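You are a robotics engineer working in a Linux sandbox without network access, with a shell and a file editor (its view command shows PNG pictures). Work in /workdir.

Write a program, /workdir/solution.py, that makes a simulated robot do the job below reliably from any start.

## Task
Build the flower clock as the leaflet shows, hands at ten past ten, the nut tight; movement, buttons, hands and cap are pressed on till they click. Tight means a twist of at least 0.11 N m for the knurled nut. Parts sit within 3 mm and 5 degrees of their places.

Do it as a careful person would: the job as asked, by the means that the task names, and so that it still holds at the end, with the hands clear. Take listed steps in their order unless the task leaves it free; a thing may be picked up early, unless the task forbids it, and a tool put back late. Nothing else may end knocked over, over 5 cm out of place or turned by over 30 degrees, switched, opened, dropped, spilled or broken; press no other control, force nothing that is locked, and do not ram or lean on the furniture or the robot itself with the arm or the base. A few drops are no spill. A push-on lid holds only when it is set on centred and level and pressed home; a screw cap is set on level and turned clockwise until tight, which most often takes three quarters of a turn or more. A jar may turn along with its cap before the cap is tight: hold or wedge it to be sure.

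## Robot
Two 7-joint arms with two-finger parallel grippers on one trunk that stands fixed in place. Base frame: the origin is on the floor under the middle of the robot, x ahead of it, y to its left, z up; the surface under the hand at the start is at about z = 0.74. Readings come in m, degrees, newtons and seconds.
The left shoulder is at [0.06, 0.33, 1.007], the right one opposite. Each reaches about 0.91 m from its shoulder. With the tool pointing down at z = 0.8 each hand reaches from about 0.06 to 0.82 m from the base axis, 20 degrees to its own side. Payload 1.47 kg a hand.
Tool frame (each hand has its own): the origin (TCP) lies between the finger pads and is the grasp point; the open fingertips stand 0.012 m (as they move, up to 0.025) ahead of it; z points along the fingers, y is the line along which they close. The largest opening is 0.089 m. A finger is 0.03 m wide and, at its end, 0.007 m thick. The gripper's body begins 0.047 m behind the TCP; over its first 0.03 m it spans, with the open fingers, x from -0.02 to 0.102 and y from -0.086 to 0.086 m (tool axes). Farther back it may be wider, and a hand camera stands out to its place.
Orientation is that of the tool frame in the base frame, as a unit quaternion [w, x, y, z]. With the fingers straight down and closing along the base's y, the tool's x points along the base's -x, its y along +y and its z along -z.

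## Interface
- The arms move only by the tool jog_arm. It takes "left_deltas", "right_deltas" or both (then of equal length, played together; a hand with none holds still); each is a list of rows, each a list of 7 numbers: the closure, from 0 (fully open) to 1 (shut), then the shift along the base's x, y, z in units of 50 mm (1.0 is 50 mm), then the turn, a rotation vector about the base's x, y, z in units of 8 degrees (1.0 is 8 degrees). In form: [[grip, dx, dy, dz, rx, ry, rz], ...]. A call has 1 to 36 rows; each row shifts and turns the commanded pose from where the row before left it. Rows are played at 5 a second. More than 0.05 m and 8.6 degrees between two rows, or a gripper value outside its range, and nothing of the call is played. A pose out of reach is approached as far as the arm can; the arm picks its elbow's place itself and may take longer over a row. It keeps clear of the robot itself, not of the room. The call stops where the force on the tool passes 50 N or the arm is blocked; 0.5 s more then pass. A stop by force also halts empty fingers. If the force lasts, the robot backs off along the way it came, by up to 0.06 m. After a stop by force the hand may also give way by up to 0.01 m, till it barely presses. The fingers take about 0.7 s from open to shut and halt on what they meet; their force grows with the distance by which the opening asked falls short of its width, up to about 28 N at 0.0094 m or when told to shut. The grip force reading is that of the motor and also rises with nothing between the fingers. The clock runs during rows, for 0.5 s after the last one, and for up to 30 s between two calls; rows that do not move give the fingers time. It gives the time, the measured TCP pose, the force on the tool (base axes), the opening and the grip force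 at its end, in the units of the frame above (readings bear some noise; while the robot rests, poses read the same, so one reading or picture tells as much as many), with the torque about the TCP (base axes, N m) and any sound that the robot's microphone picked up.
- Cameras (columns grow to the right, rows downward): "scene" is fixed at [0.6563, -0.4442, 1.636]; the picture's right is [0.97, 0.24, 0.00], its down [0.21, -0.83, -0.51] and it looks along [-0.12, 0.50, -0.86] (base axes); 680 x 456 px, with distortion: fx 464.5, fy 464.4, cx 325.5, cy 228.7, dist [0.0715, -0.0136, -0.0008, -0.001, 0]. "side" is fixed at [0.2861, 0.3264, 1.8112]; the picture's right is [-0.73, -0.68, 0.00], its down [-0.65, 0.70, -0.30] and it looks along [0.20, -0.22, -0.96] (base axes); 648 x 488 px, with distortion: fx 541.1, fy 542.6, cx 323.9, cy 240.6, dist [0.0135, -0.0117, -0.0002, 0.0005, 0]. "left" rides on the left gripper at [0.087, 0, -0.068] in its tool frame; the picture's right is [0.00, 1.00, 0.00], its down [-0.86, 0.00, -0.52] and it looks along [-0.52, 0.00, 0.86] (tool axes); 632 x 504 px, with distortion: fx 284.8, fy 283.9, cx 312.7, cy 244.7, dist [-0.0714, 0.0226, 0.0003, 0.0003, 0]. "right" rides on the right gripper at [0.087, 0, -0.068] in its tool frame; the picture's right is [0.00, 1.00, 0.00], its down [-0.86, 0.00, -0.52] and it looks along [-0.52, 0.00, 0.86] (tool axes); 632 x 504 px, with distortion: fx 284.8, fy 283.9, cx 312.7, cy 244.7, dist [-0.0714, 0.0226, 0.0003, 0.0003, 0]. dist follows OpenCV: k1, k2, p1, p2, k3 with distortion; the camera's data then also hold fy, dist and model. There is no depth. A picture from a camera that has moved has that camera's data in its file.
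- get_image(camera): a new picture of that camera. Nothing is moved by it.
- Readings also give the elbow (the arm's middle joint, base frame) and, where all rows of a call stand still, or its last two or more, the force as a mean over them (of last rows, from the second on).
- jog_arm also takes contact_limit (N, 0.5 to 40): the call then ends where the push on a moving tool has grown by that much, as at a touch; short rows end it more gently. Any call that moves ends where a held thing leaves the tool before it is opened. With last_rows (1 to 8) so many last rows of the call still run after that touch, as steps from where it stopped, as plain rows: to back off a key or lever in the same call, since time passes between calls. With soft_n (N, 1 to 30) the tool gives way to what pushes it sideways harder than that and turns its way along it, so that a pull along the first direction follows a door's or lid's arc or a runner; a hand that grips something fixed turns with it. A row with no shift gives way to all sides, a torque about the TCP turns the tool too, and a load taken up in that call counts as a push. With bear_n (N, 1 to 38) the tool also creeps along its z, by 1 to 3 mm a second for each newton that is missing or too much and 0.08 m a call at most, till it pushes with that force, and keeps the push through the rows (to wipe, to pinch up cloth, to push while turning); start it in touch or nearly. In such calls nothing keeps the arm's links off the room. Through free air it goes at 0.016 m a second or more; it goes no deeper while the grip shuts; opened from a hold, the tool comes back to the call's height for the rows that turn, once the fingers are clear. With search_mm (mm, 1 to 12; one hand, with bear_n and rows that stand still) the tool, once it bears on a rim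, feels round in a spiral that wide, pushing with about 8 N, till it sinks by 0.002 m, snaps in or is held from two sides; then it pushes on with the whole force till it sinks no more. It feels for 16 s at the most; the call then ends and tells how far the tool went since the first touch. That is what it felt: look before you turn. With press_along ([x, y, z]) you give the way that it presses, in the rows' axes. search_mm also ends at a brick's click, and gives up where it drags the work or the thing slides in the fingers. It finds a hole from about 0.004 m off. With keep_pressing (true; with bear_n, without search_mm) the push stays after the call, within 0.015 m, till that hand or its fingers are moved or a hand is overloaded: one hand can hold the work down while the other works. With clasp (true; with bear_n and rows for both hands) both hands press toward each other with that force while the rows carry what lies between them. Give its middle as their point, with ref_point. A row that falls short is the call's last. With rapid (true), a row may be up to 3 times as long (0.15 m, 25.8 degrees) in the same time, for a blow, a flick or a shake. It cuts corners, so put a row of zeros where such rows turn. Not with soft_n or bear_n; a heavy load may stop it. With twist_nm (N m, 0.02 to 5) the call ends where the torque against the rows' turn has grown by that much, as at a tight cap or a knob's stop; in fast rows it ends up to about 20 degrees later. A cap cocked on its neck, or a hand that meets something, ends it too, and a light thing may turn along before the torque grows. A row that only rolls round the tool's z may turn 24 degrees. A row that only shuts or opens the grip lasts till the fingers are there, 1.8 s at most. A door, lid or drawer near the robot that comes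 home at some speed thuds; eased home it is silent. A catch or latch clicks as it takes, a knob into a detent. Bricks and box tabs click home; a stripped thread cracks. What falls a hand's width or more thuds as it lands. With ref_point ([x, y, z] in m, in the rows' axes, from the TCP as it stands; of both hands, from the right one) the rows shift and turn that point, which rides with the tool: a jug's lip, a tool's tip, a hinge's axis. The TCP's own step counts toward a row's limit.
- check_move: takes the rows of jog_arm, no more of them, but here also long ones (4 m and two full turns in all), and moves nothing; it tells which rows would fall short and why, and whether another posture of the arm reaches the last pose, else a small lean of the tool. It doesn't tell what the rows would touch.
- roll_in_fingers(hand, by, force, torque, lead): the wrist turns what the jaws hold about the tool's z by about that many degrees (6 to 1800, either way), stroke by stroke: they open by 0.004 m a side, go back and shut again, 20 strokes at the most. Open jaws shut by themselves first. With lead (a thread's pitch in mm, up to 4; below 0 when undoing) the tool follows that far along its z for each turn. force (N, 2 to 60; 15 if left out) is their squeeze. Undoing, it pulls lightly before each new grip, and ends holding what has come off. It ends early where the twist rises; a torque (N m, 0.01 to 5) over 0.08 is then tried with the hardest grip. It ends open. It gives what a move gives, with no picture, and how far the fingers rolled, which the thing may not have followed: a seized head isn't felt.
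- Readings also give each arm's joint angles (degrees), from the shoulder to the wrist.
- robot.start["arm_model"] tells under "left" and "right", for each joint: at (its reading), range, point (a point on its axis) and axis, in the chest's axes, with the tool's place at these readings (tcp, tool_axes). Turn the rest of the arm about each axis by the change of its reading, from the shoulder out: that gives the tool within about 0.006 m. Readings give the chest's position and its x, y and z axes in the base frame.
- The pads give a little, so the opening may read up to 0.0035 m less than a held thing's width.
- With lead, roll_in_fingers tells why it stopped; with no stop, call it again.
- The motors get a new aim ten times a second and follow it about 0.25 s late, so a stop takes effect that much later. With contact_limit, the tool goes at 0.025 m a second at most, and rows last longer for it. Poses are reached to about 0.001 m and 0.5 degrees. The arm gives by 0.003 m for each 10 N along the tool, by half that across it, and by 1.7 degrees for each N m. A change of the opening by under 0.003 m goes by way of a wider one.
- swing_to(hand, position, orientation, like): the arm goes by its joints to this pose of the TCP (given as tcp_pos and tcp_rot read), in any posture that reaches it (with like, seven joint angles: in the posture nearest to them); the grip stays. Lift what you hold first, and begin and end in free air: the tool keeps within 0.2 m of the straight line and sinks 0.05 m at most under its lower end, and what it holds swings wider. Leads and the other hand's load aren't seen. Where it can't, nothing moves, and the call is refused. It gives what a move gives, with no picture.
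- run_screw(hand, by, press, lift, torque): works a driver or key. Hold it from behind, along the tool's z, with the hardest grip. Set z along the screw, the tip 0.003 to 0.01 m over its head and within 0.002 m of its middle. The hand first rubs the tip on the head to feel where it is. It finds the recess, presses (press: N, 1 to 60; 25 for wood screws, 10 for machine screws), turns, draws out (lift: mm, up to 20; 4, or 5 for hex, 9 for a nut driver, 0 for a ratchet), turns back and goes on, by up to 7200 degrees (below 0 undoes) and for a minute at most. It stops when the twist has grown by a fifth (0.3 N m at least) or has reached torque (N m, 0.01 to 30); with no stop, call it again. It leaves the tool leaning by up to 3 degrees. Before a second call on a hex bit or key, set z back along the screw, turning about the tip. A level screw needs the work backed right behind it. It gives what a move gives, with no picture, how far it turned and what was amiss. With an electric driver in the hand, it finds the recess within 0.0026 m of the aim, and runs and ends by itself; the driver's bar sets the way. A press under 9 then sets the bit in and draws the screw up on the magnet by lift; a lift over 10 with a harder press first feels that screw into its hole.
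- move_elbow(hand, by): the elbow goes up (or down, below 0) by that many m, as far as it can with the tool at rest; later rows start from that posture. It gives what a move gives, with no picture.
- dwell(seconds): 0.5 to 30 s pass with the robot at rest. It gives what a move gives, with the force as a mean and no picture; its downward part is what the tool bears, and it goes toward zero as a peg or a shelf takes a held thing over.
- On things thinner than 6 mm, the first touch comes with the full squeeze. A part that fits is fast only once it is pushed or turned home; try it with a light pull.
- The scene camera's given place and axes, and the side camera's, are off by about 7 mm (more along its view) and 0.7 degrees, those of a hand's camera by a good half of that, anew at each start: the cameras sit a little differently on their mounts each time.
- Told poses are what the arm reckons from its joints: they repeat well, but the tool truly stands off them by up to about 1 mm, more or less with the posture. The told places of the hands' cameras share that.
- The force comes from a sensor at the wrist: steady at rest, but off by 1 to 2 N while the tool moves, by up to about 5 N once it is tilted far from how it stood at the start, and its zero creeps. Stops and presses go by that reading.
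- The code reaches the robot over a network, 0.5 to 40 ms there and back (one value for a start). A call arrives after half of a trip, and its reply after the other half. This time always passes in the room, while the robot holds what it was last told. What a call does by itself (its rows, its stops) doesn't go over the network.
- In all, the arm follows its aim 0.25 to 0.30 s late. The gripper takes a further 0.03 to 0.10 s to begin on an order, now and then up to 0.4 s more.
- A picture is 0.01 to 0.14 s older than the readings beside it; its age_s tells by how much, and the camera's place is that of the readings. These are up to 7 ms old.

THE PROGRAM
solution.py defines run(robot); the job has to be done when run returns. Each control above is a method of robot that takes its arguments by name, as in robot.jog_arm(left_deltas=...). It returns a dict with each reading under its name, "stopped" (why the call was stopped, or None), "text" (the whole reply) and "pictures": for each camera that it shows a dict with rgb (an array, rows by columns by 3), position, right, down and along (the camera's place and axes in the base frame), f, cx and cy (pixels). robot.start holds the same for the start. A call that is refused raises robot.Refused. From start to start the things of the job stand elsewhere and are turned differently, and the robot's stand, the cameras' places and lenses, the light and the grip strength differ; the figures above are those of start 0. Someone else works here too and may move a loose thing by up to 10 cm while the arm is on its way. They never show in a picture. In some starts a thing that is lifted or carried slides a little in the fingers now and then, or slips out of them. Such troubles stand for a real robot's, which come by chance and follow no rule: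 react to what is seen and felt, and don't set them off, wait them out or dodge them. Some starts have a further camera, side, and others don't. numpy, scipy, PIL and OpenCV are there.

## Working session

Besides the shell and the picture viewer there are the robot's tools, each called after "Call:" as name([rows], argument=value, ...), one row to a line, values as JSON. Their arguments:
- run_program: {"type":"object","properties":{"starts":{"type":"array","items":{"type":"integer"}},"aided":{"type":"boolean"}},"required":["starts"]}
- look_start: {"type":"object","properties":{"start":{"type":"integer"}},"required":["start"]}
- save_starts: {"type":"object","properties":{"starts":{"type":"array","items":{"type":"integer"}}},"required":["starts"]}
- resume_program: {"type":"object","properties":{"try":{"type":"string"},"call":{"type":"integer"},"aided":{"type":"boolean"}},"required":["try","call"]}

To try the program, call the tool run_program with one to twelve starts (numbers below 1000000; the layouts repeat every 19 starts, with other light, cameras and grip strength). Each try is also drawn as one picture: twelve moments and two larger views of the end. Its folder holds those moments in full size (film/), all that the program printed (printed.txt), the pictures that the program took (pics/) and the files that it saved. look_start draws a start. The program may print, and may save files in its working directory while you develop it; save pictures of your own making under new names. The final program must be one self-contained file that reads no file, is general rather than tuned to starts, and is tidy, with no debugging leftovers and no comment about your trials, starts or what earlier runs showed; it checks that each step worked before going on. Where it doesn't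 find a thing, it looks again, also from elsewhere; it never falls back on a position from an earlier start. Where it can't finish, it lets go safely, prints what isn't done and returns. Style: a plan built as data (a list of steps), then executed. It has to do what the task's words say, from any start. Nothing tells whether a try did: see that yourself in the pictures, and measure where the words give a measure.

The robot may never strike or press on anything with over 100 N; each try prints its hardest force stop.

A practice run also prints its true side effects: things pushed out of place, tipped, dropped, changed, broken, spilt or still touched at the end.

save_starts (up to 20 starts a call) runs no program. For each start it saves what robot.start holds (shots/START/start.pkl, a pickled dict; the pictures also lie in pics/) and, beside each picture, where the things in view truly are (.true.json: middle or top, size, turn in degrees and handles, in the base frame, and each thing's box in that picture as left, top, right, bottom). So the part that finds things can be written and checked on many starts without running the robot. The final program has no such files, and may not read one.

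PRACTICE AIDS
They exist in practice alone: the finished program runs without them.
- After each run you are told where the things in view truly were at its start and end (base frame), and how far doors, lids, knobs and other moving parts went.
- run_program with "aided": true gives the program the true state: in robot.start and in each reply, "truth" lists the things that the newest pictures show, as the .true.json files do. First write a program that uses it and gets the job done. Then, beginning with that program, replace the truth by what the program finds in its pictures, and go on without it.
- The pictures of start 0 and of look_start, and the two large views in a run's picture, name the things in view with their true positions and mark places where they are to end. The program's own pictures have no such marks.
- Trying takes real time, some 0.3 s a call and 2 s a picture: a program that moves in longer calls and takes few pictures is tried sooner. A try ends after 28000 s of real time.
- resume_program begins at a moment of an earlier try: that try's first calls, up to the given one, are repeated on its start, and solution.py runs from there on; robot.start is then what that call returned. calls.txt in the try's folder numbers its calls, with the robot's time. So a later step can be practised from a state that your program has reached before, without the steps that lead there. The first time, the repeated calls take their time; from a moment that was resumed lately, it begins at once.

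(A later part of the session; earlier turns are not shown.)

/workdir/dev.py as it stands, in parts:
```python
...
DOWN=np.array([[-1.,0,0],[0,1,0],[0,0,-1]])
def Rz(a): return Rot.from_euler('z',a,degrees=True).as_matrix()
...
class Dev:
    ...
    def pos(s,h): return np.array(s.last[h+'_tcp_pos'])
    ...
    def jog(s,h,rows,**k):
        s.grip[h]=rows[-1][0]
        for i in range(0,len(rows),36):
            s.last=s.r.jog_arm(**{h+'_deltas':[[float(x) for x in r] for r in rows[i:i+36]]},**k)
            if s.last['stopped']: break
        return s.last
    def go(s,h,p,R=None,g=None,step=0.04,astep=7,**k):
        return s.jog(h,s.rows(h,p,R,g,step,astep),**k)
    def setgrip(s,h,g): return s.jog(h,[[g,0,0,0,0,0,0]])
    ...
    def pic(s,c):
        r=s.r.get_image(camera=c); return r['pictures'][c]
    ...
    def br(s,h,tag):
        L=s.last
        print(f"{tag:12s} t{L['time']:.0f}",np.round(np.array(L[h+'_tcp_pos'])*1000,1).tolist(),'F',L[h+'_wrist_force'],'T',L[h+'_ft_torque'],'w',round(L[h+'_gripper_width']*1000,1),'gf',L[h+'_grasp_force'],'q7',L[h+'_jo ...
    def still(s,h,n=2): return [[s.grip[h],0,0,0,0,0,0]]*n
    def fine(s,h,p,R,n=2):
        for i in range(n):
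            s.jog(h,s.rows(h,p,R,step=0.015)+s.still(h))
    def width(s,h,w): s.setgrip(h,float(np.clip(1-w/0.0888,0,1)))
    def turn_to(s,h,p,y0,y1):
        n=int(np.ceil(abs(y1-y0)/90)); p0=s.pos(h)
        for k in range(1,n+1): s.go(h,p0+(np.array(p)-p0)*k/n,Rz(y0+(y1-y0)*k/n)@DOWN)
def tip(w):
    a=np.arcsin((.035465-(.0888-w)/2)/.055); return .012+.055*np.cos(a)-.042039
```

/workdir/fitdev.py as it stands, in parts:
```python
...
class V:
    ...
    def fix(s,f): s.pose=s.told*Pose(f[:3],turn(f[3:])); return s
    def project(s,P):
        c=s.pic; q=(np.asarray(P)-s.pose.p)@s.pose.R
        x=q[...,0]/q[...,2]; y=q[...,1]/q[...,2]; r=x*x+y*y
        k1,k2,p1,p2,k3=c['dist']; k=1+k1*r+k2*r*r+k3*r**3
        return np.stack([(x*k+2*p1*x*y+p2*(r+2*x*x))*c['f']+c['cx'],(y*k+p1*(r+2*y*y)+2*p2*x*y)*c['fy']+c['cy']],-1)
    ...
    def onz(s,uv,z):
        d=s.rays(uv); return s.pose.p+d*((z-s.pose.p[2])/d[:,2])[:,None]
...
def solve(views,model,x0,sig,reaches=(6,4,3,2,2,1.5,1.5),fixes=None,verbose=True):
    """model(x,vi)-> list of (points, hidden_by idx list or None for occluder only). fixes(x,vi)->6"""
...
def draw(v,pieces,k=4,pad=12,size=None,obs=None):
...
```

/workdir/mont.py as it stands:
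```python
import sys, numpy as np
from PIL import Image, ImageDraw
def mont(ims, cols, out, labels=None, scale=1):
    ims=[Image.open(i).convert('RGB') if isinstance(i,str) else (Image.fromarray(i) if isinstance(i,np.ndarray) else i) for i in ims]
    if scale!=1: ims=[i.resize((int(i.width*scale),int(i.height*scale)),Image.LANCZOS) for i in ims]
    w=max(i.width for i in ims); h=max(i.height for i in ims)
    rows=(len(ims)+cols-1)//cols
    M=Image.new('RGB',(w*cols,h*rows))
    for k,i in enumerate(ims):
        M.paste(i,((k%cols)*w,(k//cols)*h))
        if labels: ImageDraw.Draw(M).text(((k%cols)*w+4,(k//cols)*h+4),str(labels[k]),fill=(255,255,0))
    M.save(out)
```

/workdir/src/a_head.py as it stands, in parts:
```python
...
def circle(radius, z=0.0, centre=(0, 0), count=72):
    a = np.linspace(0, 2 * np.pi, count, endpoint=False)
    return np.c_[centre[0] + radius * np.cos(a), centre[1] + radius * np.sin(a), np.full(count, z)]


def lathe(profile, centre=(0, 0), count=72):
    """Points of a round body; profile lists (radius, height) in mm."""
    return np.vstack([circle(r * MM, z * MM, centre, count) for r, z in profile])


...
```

```bash
cd /workdir
python3 -c "
import pickle
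s=pickle.load(open('shots/0/start.pkl','rb'))
import json
m=s['arm_model']
print(type(m), m.keys())
for h in ('left','right'):
    print(h, m[h])
"
cat > solution.py <<'E'
import sys; sys.path.insert(0,'/workdir')
import os, time, numpy as np
from dev import *
def run(robot):
    d=Dev(robot); h='left'; d.grip[h]=1-.034/.0888
    d.br(h,'start'); t=time.time()
    C=np.array([0.5428,0.1223]); z=0.785+.002+tip(.025)
    R=Rz(270)@DOWN
    for k in range(6):
        d.go(h,[*C,z],R); d.setgrip(h,1); d.br(h,'shut')
        d.jog(h,[[1,0,0,-.75*20/360/50,0,0,-20/8]]*14,twist_nm=0.06); d.br(h,'turn'); z-=.00058
        print(time.time()-t)
        if d.last['stopped']: break
        d.width(h,0.034); d.jog(h,[[d.grip[h],0,0,0,0,0,23.3/8]]*12)
    d.pic(h)
    d.width(h,0.034); d.jog(h,[[d.grip[h],0,0,0,0,0,20/8]]*3); d.setgrip(h,1); d.br(h,'shut')
    d.jog(h,d.still(h,10),bear_n=8); d.br(h,'bear')
    for k in range(8):
        d.jog(h,[[1,0,0,0,0,0,-4/8]]*2+d.still(h,2),bear_n=8); d.br(h,'tighten')
        if abs(d.last[h+'_ft_torque'][2])>.2: break
    d.pic(h)
E
```

```text
<class 'dict'> dict_keys(['left', 'right'])
left {'at': [111.23, -48.59, -83.4, 100.73, -48.26, 87.66, -146.21], 'range': [[-175.0, 175.0], [-116.0, 118.0], [-175.0, 175.0], [-3.0, 181.0], [-175.0, 175.0], [-95.0, 178.0], [-175.0, 175.0]], 'point': [[0.06, 0.33, 0.0], [0.06, 0.33, 0.0], [0.1396, 0.5348, 0.1938], [0.1867, 0.5122, 0.1983], [0.5054, 0.3697, 0.2368], [0.5054, 0.3697, 0.2368], [0.5689, 0.3276, 0.14]], 'axis': [[0.0, 0.0, -1.0], [0.9321, -0.3622, 0.0], [-0.2716, -0.6991, -0.6615], [0.3452, 0.5708, -0.745], [-0.8321, 0.5533, 0.0383], [0.5537, 0.8327, 0.001], [-0.0026, 0.0006, 1.0]], 'slides': [False, False, False, False, False, False, False], 'tcp': [0.5693, 0.3275, -0.0098], 'tool_axes': [[-1.0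, -0.0029, -0.0026], [-0.0029, 1.0, -0.0006], [0.0026, -0.0006, -1.0]]}
right {'at': [49.52, -18.19, -12.09, 116.87, -3.79, 80.92, -141.36], 'range': [[-175.0, 175.0], [-116.0, 118.0], [-175.0, 175.0], [-3.0, 181.0], [-175.0, 175.0], [-95.0, 178.0], [-175.0, 175.0]], 'point': [[0.06, -0.33, 0.0], [0.06, -0.33, 0.0], [0.0006, -0.3996, 0.2784], [0.0407, -0.3696, 0.2944], [0.3176, -0.1549, 0.3169], [0.3176, -0.1549, 0.3169], [0.3771, -0.1074, 0.22]], 'axis': [[0.0, 0.0, 1.0], [-0.7606, 0.6492, 0.0], [-0.2026, -0.2374, 0.9501], [-0.6146, 0.7861, 0.0654], [0.7716, 0.6164, -0.1572], [-0.6241, 0.7813, 0.0002], [0.0004, 0.0005, -1.0]], 'slides': [False, False, False, False, False, False, False], 'tcp': [0.3771, -0.1074, 0.0702], 'tool_axes': [[-1.0, 0.0004, -0.0004], [0.0004, 1.0, 0.0005], [0.0004, 0.0005, -1.0]]}
```

Call:
resume_program(try="runs/008_start0", call=113)

```text
start 0: the program ran to its end; ended at 229 s after 32 calls; force stops 0; side effects: clock nut is still touched; picture: runs/010_start0/film.png
truly, at the start (base frame, m): rubber washer middle [0.432, 0.265, 0.758], turned -90.0 degrees; brass washer middle [0.492, 0.265, 0.758], turned -90.0 degrees; clock dial middle [0.552, 0.42, 0.774], turned -55.0 degrees; clock movement middle [0.658, -0.259, 0.774], turned -93.0 degrees; knurled nut middle [0.552, 0.265, 0.753], turned -90.0 degrees; purple flower button middle [0.674, -0.039, 0.754], turned -77.0 degrees; yellow flower button middle [0.667, -0.097, 0.754], turned 104.0 degrees; pink flower button middle [0.394, 0.033, 0.754], turned -69.0 degrees; blue flower button middle [0.567, -0.044, 0.754], turned -13.0 degrees; purple flower button middle [0.46, -0.256, 0.754], turned 133.0 degrees; yellow flower button middle [0.531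, -0.297, 0.754], turned 160.0 degrees; pink flower button middle [0.401, -0.023, 0.754], turned 151.0 degrees; blue flower button middle [0.623, -0.069, 0.754], turned -20.0 degrees; purple flower button middle [0.401, -0.199, 0.754], turned -38.0 degrees; yellow flower button middle [0.485, -0.186, 0.754], turned 83.0 degrees; pink flower button middle [0.576, -0.222, 0.754], turned -10.0 degrees
truly, at the end (base frame, m): clock dial middle [0.542, 0.123, 0.776], turned -104.0 degrees; clock movement middle [0.548, 0.121, 0.782], turned -104.0 degrees; knurled nut middle [0.542, 0.123, 0.787], turned -134.0 degrees; purple flower button middle [0.674, -0.039, 0.754], turned -77.0 degrees; yellow flower button middle [0.667, -0.097, 0.754], turned 104.0 degrees; pink flower button middle [0.394, 0.033, 0.754], turned -69.0 degrees; blue flower button middle [0.567, -0.044, 0.754], turned -13.0 degrees; purple flower button middle [0.46, -0.256, 0.754], turned 133.0 degrees; yellow flower button middle [0.531, -0.297, 0.754], turned 160.0 degrees; pink flower button middle [0.401, -0.023, 0.754], turned 151.0 degrees; blue flower button middle [0.623, -0.069, 0.754], turned -20.0 degrees; purple flower button middle [0.401, -0.199, 0.754], turned -38.0 degrees; yellow flower button middle [0.485, -0.186, 0.754], turned 83.0 degrees; pink flower button middle [0.576, -0.222, 0.754], turned -10.0 degrees; blue flower button middle [0.385, 0.102, 0.751], turned -5.0 degrees; hour hand middle [0.613, -0.17, 0.759], turned 125.0 degrees
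start        t176 [542.9, 122.2, 806.2] F [-0.3, -0.6, 3.7] T [-0.02, -0.01, -0.03] w 34.4 gf 0.5 q7 138.2 
shut         t178 [543.2, 123.1, 810.9] F [-0.7, 0.1, -0.2] T [0.0, 0.01, 0.02] w 23.1 gf 28.2 q7 137.3 
turn         t182 [542.6, 122.5, 811.0] F [0.0, -0.2, -0.6] T [0.03, 0.01, 0.0] w 23.1 gf 27.9 q7 -125.2 
39.301148414611816
shut         t188 [542.2, 122.7, 810.4] F [0.2, -0.3, 0.3] T [0.03, 0.02, 0.01] w 24.4 gf 27.8 q7 138.4 
turn         t193 [542.3, 122.7, 810.5] F [-0.3, -0.3, -0.5] T [0.05, -0.02, 0.0] w 23.1 gf 28.0 q7 -124.8 
86.84511137008667
shut         t199 [542.2, 121.5, 810.6] F [0.6, -0.5, 0.7] T [0.02, -0.04, 0.01] w 24.4 gf 28.2 q7 138.5 
turn         t203 [542.2, 121.4, 810.1] F [-0.3, -0.6, 0.0] T [0.01, -0.04, -0.01] w 23.1 gf 28.1 q7 -124.6 
123.75241446495056
shut         t209 [542.3, 122.1, 810.1] F [-1.6, -0.3, 0.4] T [-0.02, 0.04, 0.0] w 24.4 gf 27.8 q7 138.9 
turn         t212 [543.2, 123.2, 810.2] F [0.0, -0.1, 0.1] T [0.04, 0.01, -0.04] w 23.1 gf 28.1 q7 -3.3 ['stopped in row 9 (left hand): the torque grew by the amount asked; the commanded pose is now the measured one']
150.8612630367279
shut         t215 [543.5, 123.2, 810.1] F [1.4, 0.1, 0.6] T [0.07, -0.07, 0.01] w 24.8 gf 28.4 q7 53.2 
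bear         t218 [543.4, 123.0, 810.1] F [-1.5, 2.0, 6.7] T [0.11, 0.02, 0.02] w 24.8 gf 28.1 q7 53.2 
tighten      t219 [543.4, 122.8, 810.1] F [-2.2, 2.8, 9.1] T [0.07, 0.05, 0.05] w 24.8 gf 27.8 q7 46.2 
tighten      t220 [543.5, 122.3, 809.6] F [-1.3, 2.5, 7.7] T [0.04, 0.04, 0.03] w 24.4 gf 27.6 q7 38.9 
tighten      t222 [543.3, 122.3, 809.0] F [0.4, 0.6, 6.8] T [0.07, 0.0, -0.07] w 23.5 gf 28.5 q7 31.3 
tighten      t223 [543.4, 122.1, 808.7] F [-0.8, 1.0, 7.6] T [0.07, 0.06, 0.07] w 23.1 gf 27.8 q7 23.8 
tighten      t224 [543.4, 121.9, 808.5] F [-1.5, 1.1, 7.4] T [0.08, -0.05, 0.1] w 23.1 gf 27.5 q7 16.0 
tighten      t226 [543.2, 121.8, 808.5] F [-1.1, 1.4, 7.6] T [0.02, 0.06, 0.13] w 23.1 gf 28.1 q7 8.6 
tighten      t227 [543.2, 121.8, 808.5] F [-1.9, 1.1, 9.3] T [0.08, 0.09, 0.18] w 23.1 gf 28.1 q7 1.2 
tighten      t229 [543.0, 121.7, 808.4] F [-2.3, 1.5, 9.4] T [0.06, 0.0, 0.21] w 23.1 gf 28.4 q7 -6.1
```

```bash
cd /workdir
tail -2 runs/010_start0/calls.txt
cat > solution.py <<'E'
import sys; sys.path.insert(0,'/workdir')
import os, time, numpy as np
from dev import *
def run(robot):
    d=Dev(robot); h='left'; t=time.time()
    d.width(h,0.04); d.go(h,d.pos(h)+[0,0,.1]); d.go(h,[.45,.45,.98],Rz(150)@DOWN)
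    h='right'
    R=Rz(-180)@DOWN
    d.turn_to(h,[.567,-.044,.9],0,-180)
    C=np.array([0.542,0.123])
    for xy,k,err in (((.567,-.044),3,(0,0)),((.623,-.069),7,(0.0015,0)),((.674,-.039),4,(0,0.0025)),((.667,-.097),5,(-0.0035,0))):
        z=0.749+.004+tip(.024)
        d.go(h,[*xy,z+0.04],R,g=1-.036/.0888); d.fine(h,[*xy,z+0.03],R,1); d.pic(h)
        d.fine(h,[*xy,z],R,1); d.setgrip(h,1); d.br(h,'shut')
        d.go(h,[*xy,z+0.07],R)
        a=np.radians(-14-30*k); P=C+.072*np.array([np.cos(a),np.sin(a)])+err
        z=0.781+.004+tip(.024)
        d.go(h,[*P,z+0.03],R); d.fine(h,[*P,z+0.015],R,1); d.pic(h)
        d.go(h,[*P,z-0.003],R,step=0.002,contact_limit=2); d.br(h,'touch')
        for j in range(4):
            d.jog(h,[[1,0,0,-.002/.05/2,0,0,0]]*2+d.still(h)); d.br(h,'push')
            if 'snap' in str(d.last.get('heard')): break
        d.pic(h)
        d.go(h,d.pos(h)+[0,0,.002]); d.br(h,'ease')
        d.width(h,0.03); d.go(h,d.pos(h)+[0,0,.04]); d.pic(h); d.br(h,'up')
        print(time.time()-t)
E
```

```text
144 228.6 s jog_arm
145 228.6 s get_image
```

Call:
resume_program(try="runs/010_start0", call=144)

```text
start 0: the program ran to its end; ended at 318 s after 79 calls; force stops 0; side effects: none; picture: runs/011_start0/film.png
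truly, at the start (base frame, m): rubber washer middle [0.432, 0.265, 0.758], turned -90.0 degrees; brass washer middle [0.492, 0.265, 0.758], turned -90.0 degrees; clock dial middle [0.552, 0.42, 0.774], turned -55.0 degrees; clock movement middle [0.658, -0.259, 0.774], turned -93.0 degrees; knurled nut middle [0.552, 0.265, 0.753], turned -90.0 degrees; purple flower button middle [0.674, -0.039, 0.754], turned -77.0 degrees; yellow flower button middle [0.667, -0.097, 0.754], turned 104.0 degrees; pink flower button middle [0.394, 0.033, 0.754], turned -69.0 degrees; blue flower button middle [0.567, -0.044, 0.754], turned -13.0 degrees; purple flower button middle [0.46, -0.256, 0.754], turned 133.0 degrees; yellow flower button middle [0.531, -0.297, 0.754], turned 160.0 degrees; pink flower button middle [0.401, -0.023, 0.754], turned 151.0 degrees; blue flower button middle [0.623, -0.069, 0.754], turned -20.0 degrees; purple flower button middle [0.401, -0.199, 0.754], turned -38.0 degrees; yellow flower button middle [0.485, -0.186, 0.754], turned 83.0 degrees; pink flower button middle [0.576, -0.222, 0.754], turned -10.0 degrees
truly, at the end (base frame, m): brass washer middle [0.542, 0.123, 0.782], turned -106.0 degrees; clock dial middle [0.542, 0.123, 0.777], turned -104.0 degrees; clock movement middle [0.548, 0.122, 0.782], turned -105.0 degrees; knurled nut middle [0.542, 0.123, 0.787], turned -134.0 degrees; purple flower button middle [0.496, 0.078, 0.789], turned -74.0 degrees; yellow flower button middle [0.469, 0.106, 0.789], turned 102.0 degrees; pink flower button middle [0.394, 0.033, 0.754], turned -69.0 degrees; blue flower button middle [0.525, 0.053, 0.786], turned -13.0 degrees; purple flower button middle [0.46, -0.256, 0.754], turned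 133.0 degrees; yellow flower button middle [0.531, -0.297, 0.754], turned 160.0 degrees; pink flower button middle [0.401, -0.023, 0.754], turned 151.0 degrees; blue flower button middle [0.496, 0.175, 0.789], turned -18.0 degrees; purple flower button middle [0.401, -0.199, 0.754], turned -38.0 degrees; yellow flower button middle [0.485, -0.186, 0.754], turned 83.0 degrees; pink flower button middle [0.576, -0.222, 0.754], turned -10.0 degrees; blue flower button middle [0.385, 0.102, 0.751], turned -5.0 degrees
3.1] F [-0.3, -0.6, 5.4] T [-0.02, -0.06, -0.01] w 23.5 gf 27.9 q7 42.0 
push         t272 [492.8, 173.9, 813.0] F [-0.8, -0.3, 7.9] T [-0.04, -0.01, 0.0] w 23.5 gf 28.2 q7 41.9 
push         t273 [493.6, 174.7, 812.8] F [-1.4, -1.0, 10.6] T [-0.06, 0.01, -0.01] w 23.5 gf 28.1 q7 41.9 
ease         t274 [493.6, 174.7, 812.9] F [0.3, 0.3, 7.6] T [-0.04, -0.04, -0.01] w 23.5 gf 27.9 q7 42.0 
up           t276 [492.1, 172.7, 846.6] F [-0.1, -0.1, -0.3] T [0.0, -0.04, 0.01] w 30.4 gf 0.2 q7 42.4 
87.02386903762817
shut         t282 [673.8, -39.0, 777.9] F [-0.5, -0.1, 0.0] T [0.01, -0.09, 0.0] w 23.5 gf 28.0 q7 18.2 
touch        t288 [492.4, 74.1, 813.3] F [-0.4, -0.1, 0.8] T [0.04, -0.04, 0.01] w 23.5 gf 28.1 q7 35.0 ["stopped in row 8 (right hand): the force on the tool changed by as much as was asked; the commanded pose now lies on the row's lin"]
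push         t290 [492.5, 74.1, 813.2] F [0.2, 0.0, 3.1] T [-0.03, -0.04, 0.01] w 23.5 gf 28.1 q7 35.0 
push         t291 [493.0, 75.0, 813.1] F [-0.1, -0.3, 5.6] T [-0.04, -0.04, 0.0] w 23.5 gf 28.3 q7 35.0 
push         t292 [493.8, 75.2, 812.9] F [0.2, 0.1, 7.9] T [-0.02, -0.05, 0.0] w 23.5 gf 28.2 q7 34.8 
push         t294 [494.3, 75.7, 812.8] F [-0.9, -0.4, 9.9] T [-0.06, 0.0, 0.0] w 23.5 gf 27.9 q7 34.8 
ease         t294 [494.1, 75.7, 812.9] F [0.6, 0.4, 7.9] T [-0.01, -0.08, 0.0] w 23.5 gf 27.8 q7 34.8 
up           t297 [492.0, 74.0, 847.5] F [-0.3, 0.0, 0.0] T [0.0, -0.07, 0.0] w 30.4 gf 0.1 q7 35.6 
129.71026587486267
shut         t302 [666.9, -96.7, 778.0] F [-0.2, 0.1, 0.6] T [-0.04, -0.07, 0.01] w 23.5 gf 27.7 q7 12.7 
touch        t309 [469.1, 102.8, 814.1] F [-0.3, 0.2, 0.4] T [-0.01, -0.08, 0.0] w 23.5 gf 28.0 q7 39.1 ["stopped in row 8 (right hand): the force on the tool changed by as much as was asked; the commanded pose now lies on the row's lin"]
push         t310 [469.4, 103.1, 814.0] F [-1.0, -0.5, 3.3] T [-0.03, -0.08, 0.0] w 23.5 gf 28.0 q7 39.1 
push         t312 [470.1, 103.7, 813.7] F [-1.0, -1.0, 6.3] T [-0.08, -0.08, -0.01] w 23.5 gf 28.5 q7 39.2 
push         t313 [470.5, 104.0, 813.6] F [-1.6, -0.9, 8.6] T [-0.02, -0.08, 0.0] w 23.5 gf 27.7 q7 39.1 
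push         t315 [470.9, 104.3, 813.6] F [-1.4, -1.2, 11.2] T [-0.06, -0.09, 0.0] w 23.5 gf 28.1 q7 39.2 
ease         t316 [471.0, 104.5, 813.7] F [-0.4, -0.4, 8.3] T [-0.01, -0.08, 0.0] w 23.5 gf 27.6 q7 39.2 
up           t318 [469.2, 102.8, 847.3] F [-0.6, -0.3, -0.1] T [0.04, -0.11, 0.0] w 30.4 gf 0.0 q7 39.9 
176.66739583015442
```

```bash
cd /workdir; head -14 runs/011_start0/printed.txt | cut -c1-170; python3 -c "
from mont import mont
import glob
from PIL import Image
f=sorted(glob.glob('runs/011_start0/pics/*.png')); print(f)
mont([Image.open(x).crop((166,160,466,400)).resize((450,360),Image.LANCZOS) for x in f],4,'v/m.png',labels=[x[-14:] for x in f])"
```

```text
shut         t244 [567.1, -44.5, 777.8] F [-0.1, 0.0, 0.3] T [-0.01, -0.02, 0.0] w 23.5 gf 28.0 q7 18.4 
touch        t250 [525.3, 53.0, 812.6] F [0.1, -0.8, 0.2] T [-0.02, -0.08, 0.0] w 23.5 gf 27.9 q7 30.1 ["stopped in row 8 (right hand): the force on the tool changed by a
push         t252 [524.9, 52.8, 811.1] F [-0.2, -0.3, 0.2] T [-0.02, -0.07, 0.0] w 23.5 gf 28.2 q7 30.0 
push         t253 [525.1, 52.4, 809.8] F [-0.4, -1.1, 2.2] T [-0.07, -0.08, -0.01] w 23.5 gf 27.9 q7 30.1 ['heard: snap']
ease         t254 [524.9, 52.5, 809.9] F [0.4, 0.4, -1.5] T [-0.05, -0.13, -0.02] w 23.5 gf 27.9 q7 30.1 
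up           t256 [524.6, 52.9, 850.9] F [-0.1, -0.2, 0.4] T [0.02, -0.02, 0.0] w 30.4 gf 0.1 q7 31.2 
43.16729688644409
shut         t261 [623.1, -69.1, 777.4] F [-0.3, -0.1, 0.2] T [0.01, -0.06, 0.0] w 23.5 gf 27.9 q7 14.9 
touch        t267 [492.3, 173.6, 813.4] F [0.0, 0.0, 0.4] T [0.01, -0.03, 0.0] w 23.5 gf 28.2 q7 42.0 ["stopped in row 9 (right hand): the force on the tool changed by as
push         t269 [492.4, 173.4, 813.2] F [-1.0, -0.7, 3.4] T [0.01, -0.06, -0.01] w 23.5 gf 27.9 q7 42.0 
push         t270 [492.6, 173.8, 813.1] F [-0.3, -0.6, 5.4] T [-0.02, -0.06, -0.01] w 23.5 gf 27.9 q7 42.0 
push         t272 [492.8, 173.9, 813.0] F [-0.8, -0.3, 7.9] T [-0.04, -0.01, 0.0] w 23.5 gf 28.2 q7 41.9 
push         t273 [493.6, 174.7, 812.8] F [-1.4, -1.0, 10.6] T [-0.06, 0.01, -0.01] w 23.5 gf 28.1 q7 41.9 
ease         t274 [493.6, 174.7, 812.9] F [0.3, 0.3, 7.6] T [-0.04, -0.04, -0.01] w 23.5 gf 27.9 q7 42.0 
['runs/011_start0/pics/192_right.png', 'runs/011_start0/pics/198_right.png', 'runs/011_start0/pics/203_right.png', 'runs/011_start0/pics/207_right.png', 'runs/011_start0/pics/210_right.png', 'runs/011_start0/pics/216_right.png', 'runs/011_start0/pics/223_right.png', 'runs/011_start0/pics/227_right.png', 'runs/011_start0/pics/230_right.png', 'runs/011_start0/pics/237_right.png', 'runs/011_start0/pics/243_right.png', 'runs/011_start0/pics/248_right.png', 'runs/011_start0/pics/251_right.png', 'runs/011_start0/pics/257_right.png', 'runs/011_start0/pics/264_right.png', 'runs/011_start0/pics/268_right.png']
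```

View /workdir/v/m.png

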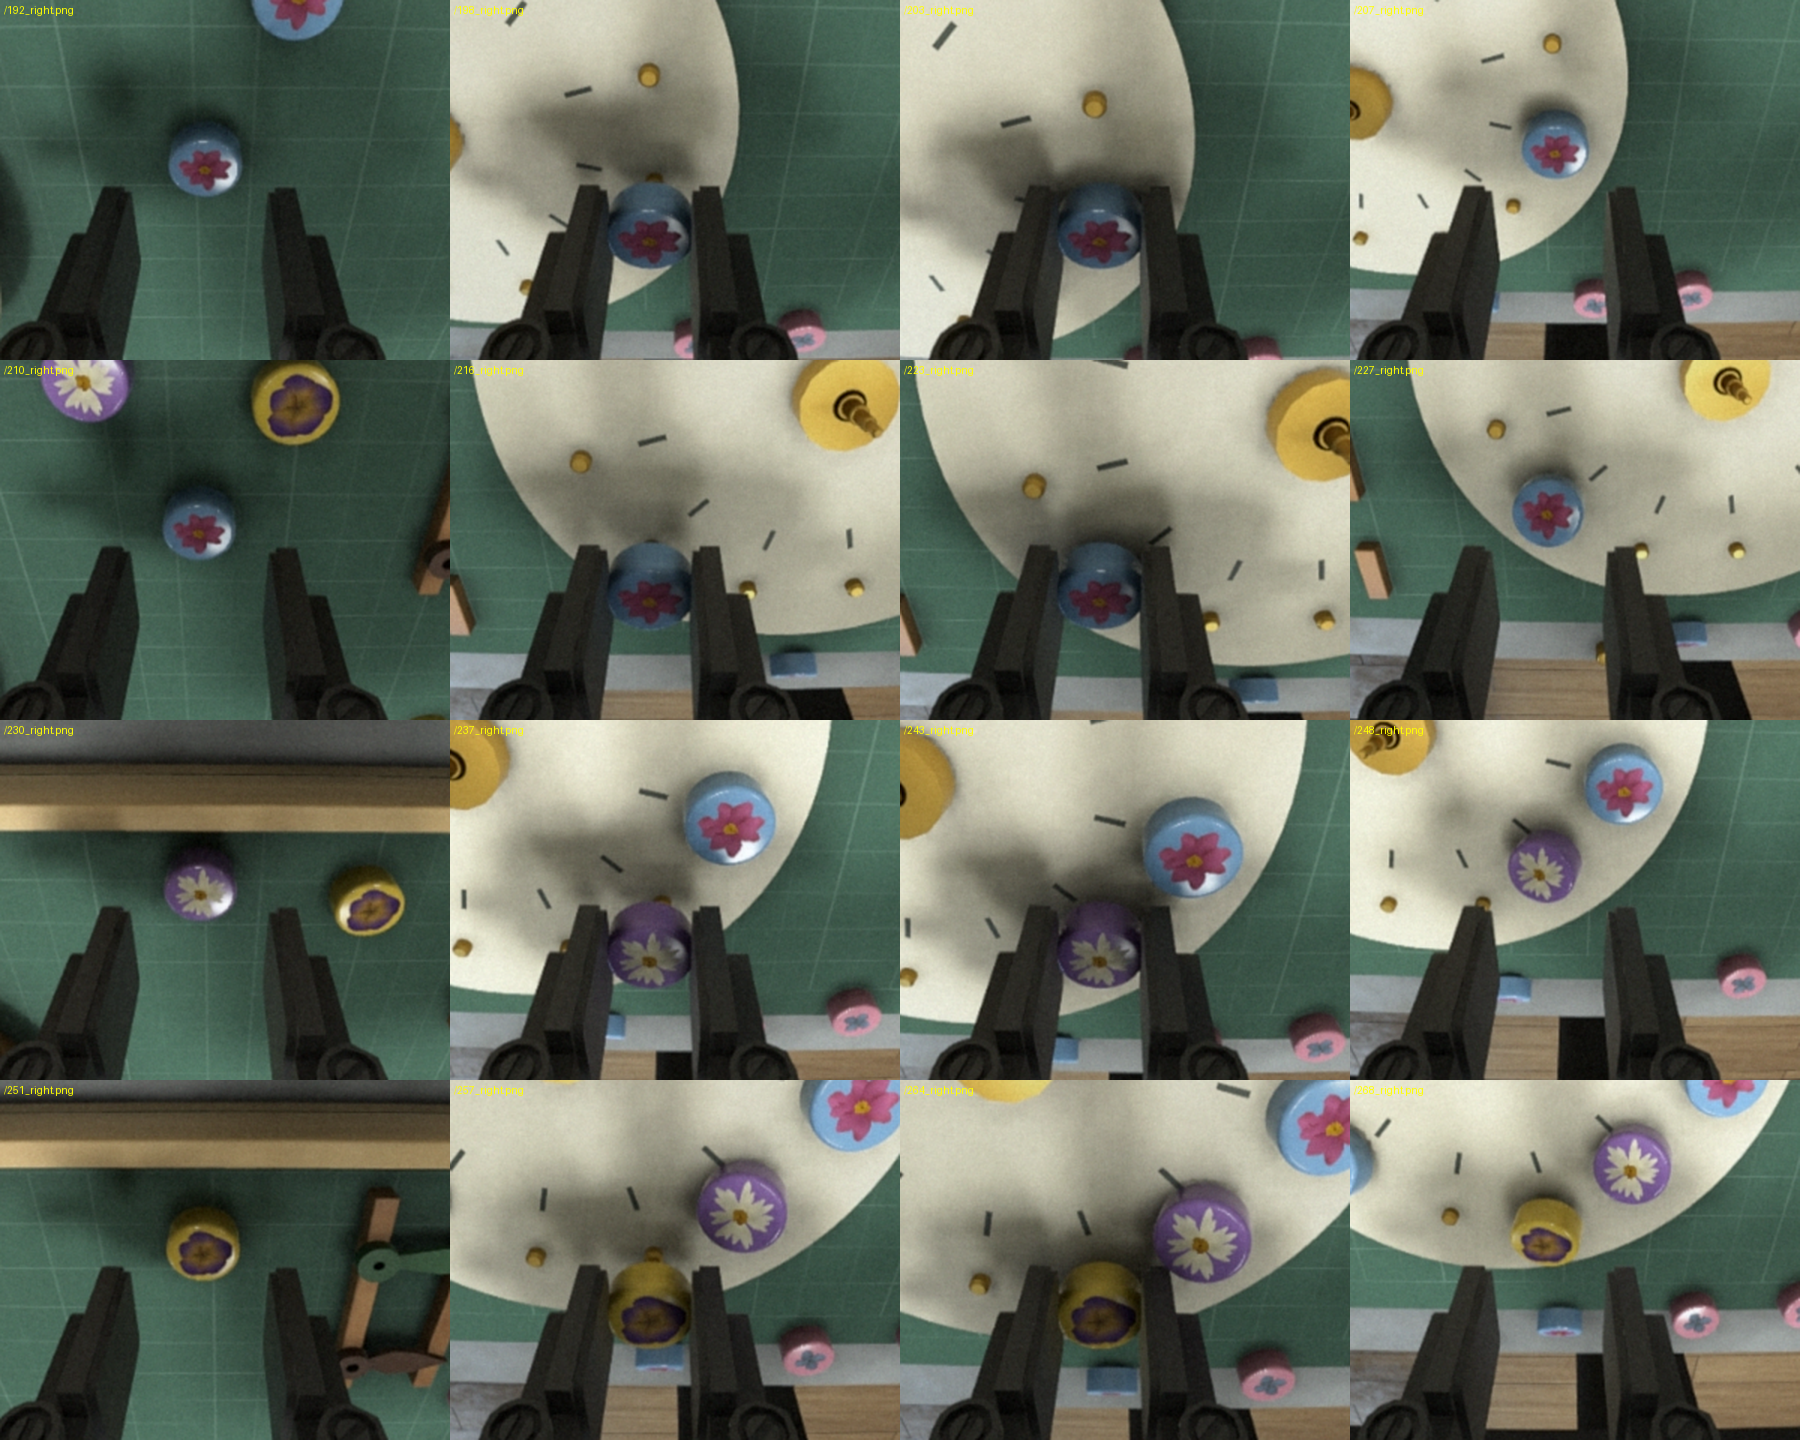

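```bash
cd /workdir
tail -2 runs/011_start0/calls.txt
cat > solution.py <<'E'
import sys; sys.path.insert(0,'/workdir')
import os, time, numpy as np
from dev import *
def press(d,h,P,z,R):
    d.go(h,[*P,z],R,step=0.002,contact_limit=2); d.br(h,'touch'); d.pic(h)
    for j in range(5):
        d.jog(h,[[1,0,0,-.002/.05/2,0,0,0]]*2+d.still(h)); d.br(h,'push')
        if 'snap' in str(d.last.get('heard')): break
    d.pic(h)
    d.width(h,0.03); d.go(h,d.pos(h)+[0,0,.04]); d.pic(h); d.br(h,'up')
def run(robot):
    d=Dev(robot); h='right'; t=time.time()
    C=np.array([0.542,0.123])
    R=Rz(-180)@DOWN
    d.go(h,[*C,.87],R,g=0.); d.fine(h,[*(C+[.01,0]),.825],R,1); d.pic(h)
    d.fine(h,[*(C+[.03,0]),.825],R,1); d.pic(h)
    d.go(h,[*C,.87],R)
    for xy,y0,y1 in (((.611,-.155),-270,-139),((.663,-.155),-270,-254)):
        R=Rz(y0)@DOWN; z=0.757+.001+tip(.014)
        d.go(h,[*xy,z+0.09],R,g=1-.026/.0888); d.fine(h,[*xy,z+0.03],R,1); d.pic(h)
        d.fine(h,[*xy,z],R,1); d.pic(h); d.setgrip(h,1); d.br(h,'shut')
        d.go(h,[*xy,z+0.08],R); R=Rz(y1)@DOWN
        z=0.808+tip(.014)
        d.go(h,[*C,z+0.03],R); d.fine(h,[*C,z+0.012],R,2); d.pic(h)
        press(d,h,C,z-.02,R)
        print(time.time()-t)
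    xy=(.359,.156); R=Rz(-180)@DOWN
    d.go(h,[*xy,.88],R,g=1-.03/.0888); d.fine(h,[*xy,.81],R,1); d.pic(h); d.fine(h,[*xy,.79],R,1); d.pic(h)
    R=Rz(-270)@DOWN; d.go(h,[*xy,.80],R); d.fine(h,[*xy,.79],R,1); d.pic(h)
E
```

```text
222 317.9 s jog_arm
223 317.9 s get_image
```

Call:
resume_program(try="runs/011_start0", call=222)

```text
start 0: the program ran to its end; ended at 389 s after 58 calls; force stops 0; side effects: none; picture: runs/012_start0/film.png
truly, at the start (base frame, m): rubber washer middle [0.432, 0.265, 0.758], turned -90.0 degrees; brass washer middle [0.492, 0.265, 0.758], turned -90.0 degrees; clock dial middle [0.552, 0.42, 0.774], turned -55.0 degrees; clock movement middle [0.658, -0.259, 0.774], turned -93.0 degrees; knurled nut middle [0.552, 0.265, 0.753], turned -90.0 degrees; purple flower button middle [0.674, -0.039, 0.754], turned -77.0 degrees; yellow flower button middle [0.667, -0.097, 0.754], turned 104.0 degrees; pink flower button middle [0.394, 0.033, 0.754], turned -69.0 degrees; blue flower button middle [0.567, -0.044, 0.754], turned -13.0 degrees; purple flower button middle [0.46, -0.256, 0.754], turned 133.0 degrees; yellow flower button middle [0.531, -0.297, 0.754], turned 160.0 degrees; pink flower button middle [0.401, -0.023, 0.754], turned 151.0 degrees; blue flower button middle [0.623, -0.069, 0.754], turned -20.0 degrees; purple flower button middle [0.401, -0.199, 0.754], turned -38.0 degrees; yellow flower button middle [0.485, -0.186, 0.754], turned 83.0 degrees; pink flower button middle [0.576, -0.222, 0.754], turned -10.0 degrees
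truly, at the end (base frame, m): clock dial middle [0.542, 0.123, 0.777], turned -104.0 degrees; clock movement middle [0.548, 0.122, 0.782], turned -105.0 degrees; knurled nut middle [0.542, 0.124, 0.787], turned -134.0 degrees; purple flower button middle [0.496, 0.078, 0.789], turned -74.0 degrees; yellow flower button middle [0.47, 0.106, 0.789], turned 102.0 degrees; pink flower button middle [0.394, 0.033, 0.754], turned -69.0 degrees; blue flower button middle [0.525, 0.054, 0.786], turned -13.0 degrees; purple flower button middle [0.46, -0.256, 0.754], turned 133.0 degrees; yellow flower button middle [0.531, -0.297, 0.754], turned 160.0 degrees; pink flower button middle [0.401, -0.023, 0.754], turned 151.0 degrees; blue flower button middle [0.497, 0.176, 0.789], turned -18.0 degrees; purple flower button middle [0.401, -0.199, 0.754], turned -38.0 degrees; yellow flower button middle [0.485, -0.186, 0.754], turned 83.0 degrees; pink flower button middle [0.576, -0.222, 0.754], turned -10.0 degrees; blue flower button middle [0.385, 0.102, 0.751], turned -5.0 degrees; hour hand middle [0.551, 0.136, 0.794], turned -93.0 degrees
shut         t331 [611.1, -155.0, 783.4] F [-0.5, -0.1, 0.5] T [0.03, -0.09, 0.0] w 14.1 gf 28.2 q7 89.6 
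touch        t342 [542.4, 123.4, 823.2] F [-0.1, -0.2, 0.9] T [0.01, -0.06, 0.0] w 14.1 gf 28.2 q7 -1.2 ["stopped in row 14 (right hand): the force on the tool changed by as much as was asked; the commanded pose now lies on the row's li"]
push         t343 [542.5, 123.6, 823.0] F [-0.8, -0.7, 3.2] T [-0.03, -0.04, 0.0] w 14.1 gf 27.3 q7 -1.2 
push         t345 [542.8, 123.7, 822.8] F [-2.1, -1.8, 5.8] T [-0.08, 0.0, 0.0] w 14.1 gf 27.3 q7 -1.2 
push         t346 [542.7, 123.8, 822.7] F [-2.0, -2.1, 8.4] T [-0.08, -0.02, 0.01] w 14.1 gf 28.1 q7 -1.2 
push         t347 [542.8, 124.2, 822.6] F [-3.0, -2.9, 11.0] T [-0.11, -0.01, 0.0] w 14.1 gf 27.8 q7 -1.1 
push         t349 [543.3, 123.8, 821.4] F [-2.8, -2.8, 11.4] T [-0.03, 0.03, 0.0] w 14.1 gf 28.2 q7 -1.2 
up           t351 [541.8, 122.9, 852.6] F [-0.3, -0.2, -0.1] T [0.04, -0.06, 0.0] w 30.0 gf 0.1 q7 -0.9 
76.8605089187622
shut         t360 [663.4, -154.9, 782.6] F [-0.1, 0.0, 0.3] T [-0.01, -0.03, 0.0] w 14.1 gf 28.0 q7 90.2 
touch        t369 [542.2, 123.5, 822.6] F [0.4, 0.8, -1.3] T [-0.02, -0.1, 0.0] w 14.1 gf 27.8 q7 106.0 ['heard: snap, snap', "stopped in row 13 (right hand): the force on the tool changed by as much as was asked; the commanded pose now lies on the row's li"]
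push         t371 [542.2, 123.5, 822.6] F [-0.9, -0.5, 2.2] T [-0.03, -0.06, -0.01] w 14.1 gf 28.3 q7 106.0 
push         t372 [542.2, 123.5, 822.6] F [-2.3, -1.4, 5.3] T [-0.07, -0.06, -0.01] w 14.1 gf 28.0 q7 106.0 
push         t373 [542.3, 123.6, 822.5] F [-3.6, -2.6, 8.2] T [-0.08, -0.02, -0.01] w 14.1 gf 27.6 q7 106.0 
push         t375 [542.4, 123.6, 822.5] F [-4.7, -2.4, 10.9] T [-0.1, 0.01, -0.02] w 14.1 gf 28.1 q7 105.9 
push         t376 [542.5, 123.7, 822.5] F [-6.0, -3.6, 13.6] T [-0.1, 0.06, -0.02] w 14.1 gf 27.7 q7 105.9 
up           t378 [542.7, 122.9, 852.5] F [-0.4, 0.0, -0.4] T [0.01, -0.08, 0.0] w 30.0 gf 0.0 q7 106.6 
128.86283588409424
```

```bash
cd /workdir; python3 -c "
from mont import mont
import glob
from PIL import Image
f=sorted(glob.glob('runs/012_start0/pics/*.png')); print(f)
mont([Image.open(x).crop((196,190,436,400)).resize((400,350),Image.LANCZOS) for x in f],5,'v/m.png',labels=[x[-14:] for x in f])"
```

```text
['runs/012_start0/pics/272_right.png', 'runs/012_start0/pics/274_right.png', 'runs/012_start0/pics/278_right.png', 'runs/012_start0/pics/280_right.png', 'runs/012_start0/pics/287_right.png', 'runs/012_start0/pics/289_right.png', 'runs/012_start0/pics/296_right.png', 'runs/012_start0/pics/299_right.png', 'runs/012_start0/pics/302_right.png', 'runs/012_start0/pics/304_right.png', 'runs/012_start0/pics/310_right.png', 'runs/012_start0/pics/313_right.png', 'runs/012_start0/pics/319_right.png', 'runs/012_start0/pics/322_right.png', 'runs/012_start0/pics/325_right.png', 'runs/012_start0/pics/327_right.png', 'runs/012_start0/pics/331_right.png']
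```

View /workdir/v/m.png

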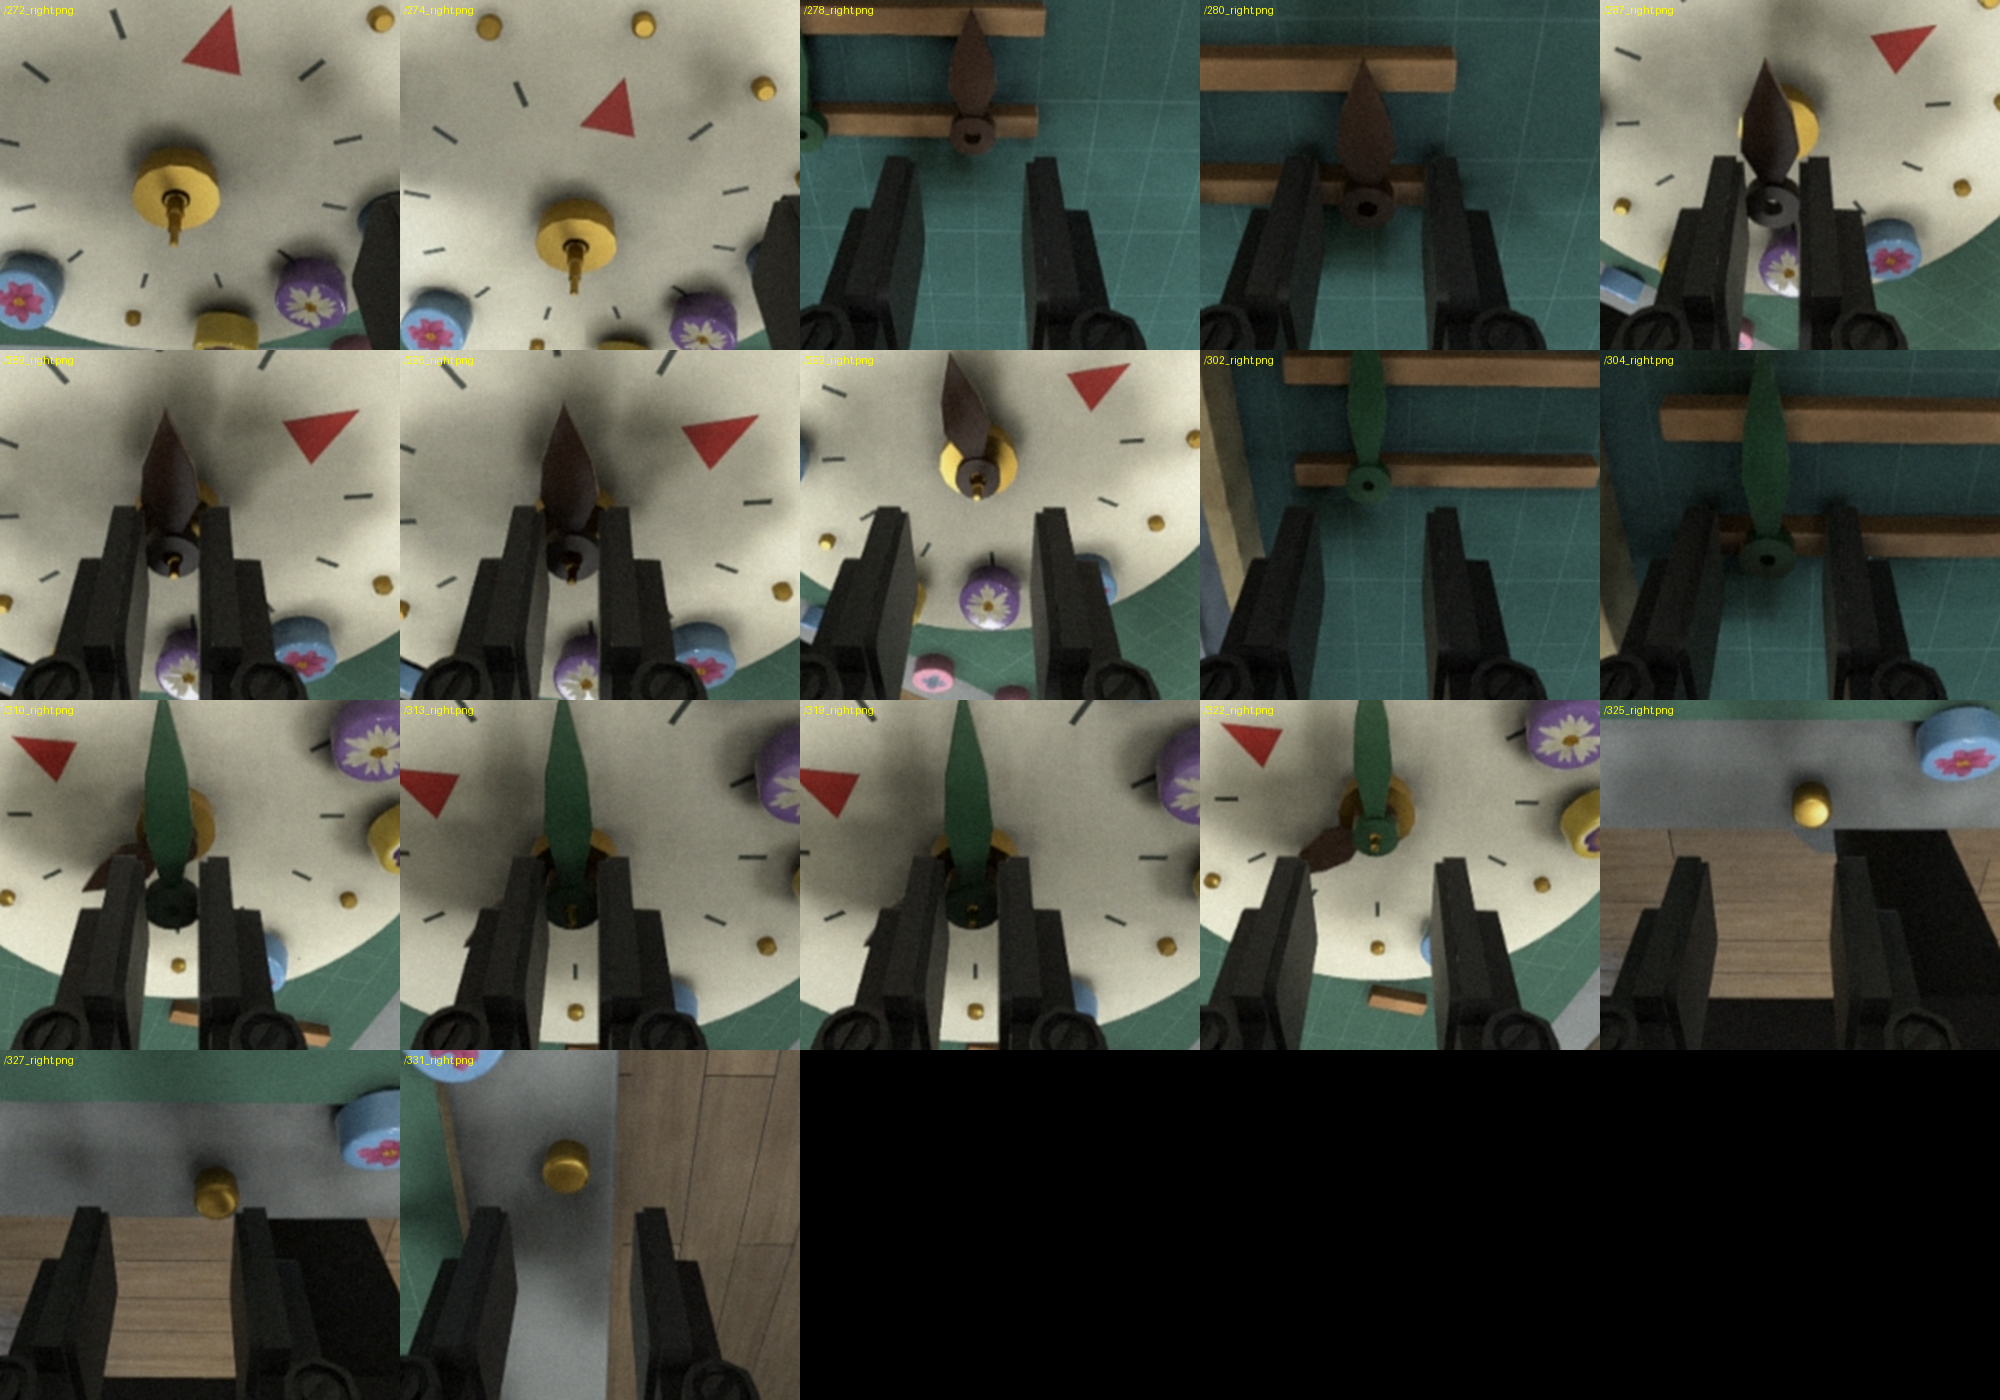

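```bash
cd /workdir
cat > t7.py <<'E'
from fitdev import *
f=np.load('v/x4.npy')[:6]
vs=[V(f'runs/012_start0/pics/{n}_right.png').fix(f) for n in (325,327,331)]
print([v.onz([[196+x*.6,190+y*.6]],.746) for v,(x,y) in zip(vs,((212,103),(215,142),(166,116)))])
def model(x,vi):
    return [(lathe([(x[3],0),(x[3],x[4]-x[5]),(x[3]-x[5]*.3,x[4]-x[5]*.3),(x[3]-x[5],x[4])])+x[:3],[])]
for v in vs: v.mask=np.zeros((504,632),np.uint8)
p=vs[2].onz([[196+166*.6,190+116*.6]],.745)[0]
x,sd,obs=solve(vs,model,[p[0],p[1],.740,6,9,1.5],[.003,.003,.001,2,3,1])
print(x,sd)
ims=[draw(v,[model(x,0)[0][0]],size=400) for v in vs]
vs=[V(f'runs/012_start0/pics/{n}_right.png').fix(f) for n in (272,274)]
for v in vs:
    c=v.project(np.array([.542,.123,.795])).astype(int)
    im=cv2.resize(v.rgb[c[1]-40:c[1]+40,c[0]-40:c[0]+40],None,fx=8,fy=8,interpolation=cv2.INTER_CUBIC)
    for z in (783,791,797,802,808):
        for r in (0,):
            q=(v.project(np.array([.5425,.1235,z/1000]))-(c-40)+.5)*8
            cv2.circle(im,(int(q[0]),int(q[1])),2,(255,0,0),-1)
    ims.append(im)
mont(ims,3,'v/m.png')
E
python3 t7.py
```

```text
[array([[0.361 , 0.1442, 0.746 ]]), array([[0.3611, 0.1446, 0.746 ]]), array([[0.36  , 0.1439, 0.746 ]])]
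n 143 med 0.24616478517796905 in0.5 0.7762237762237763
[0.3602 0.1445 0.7409 6.3785 9.5519 2.3539] [0.0001 0.     0.0001 0.0475 0.5204 0.6477]
```

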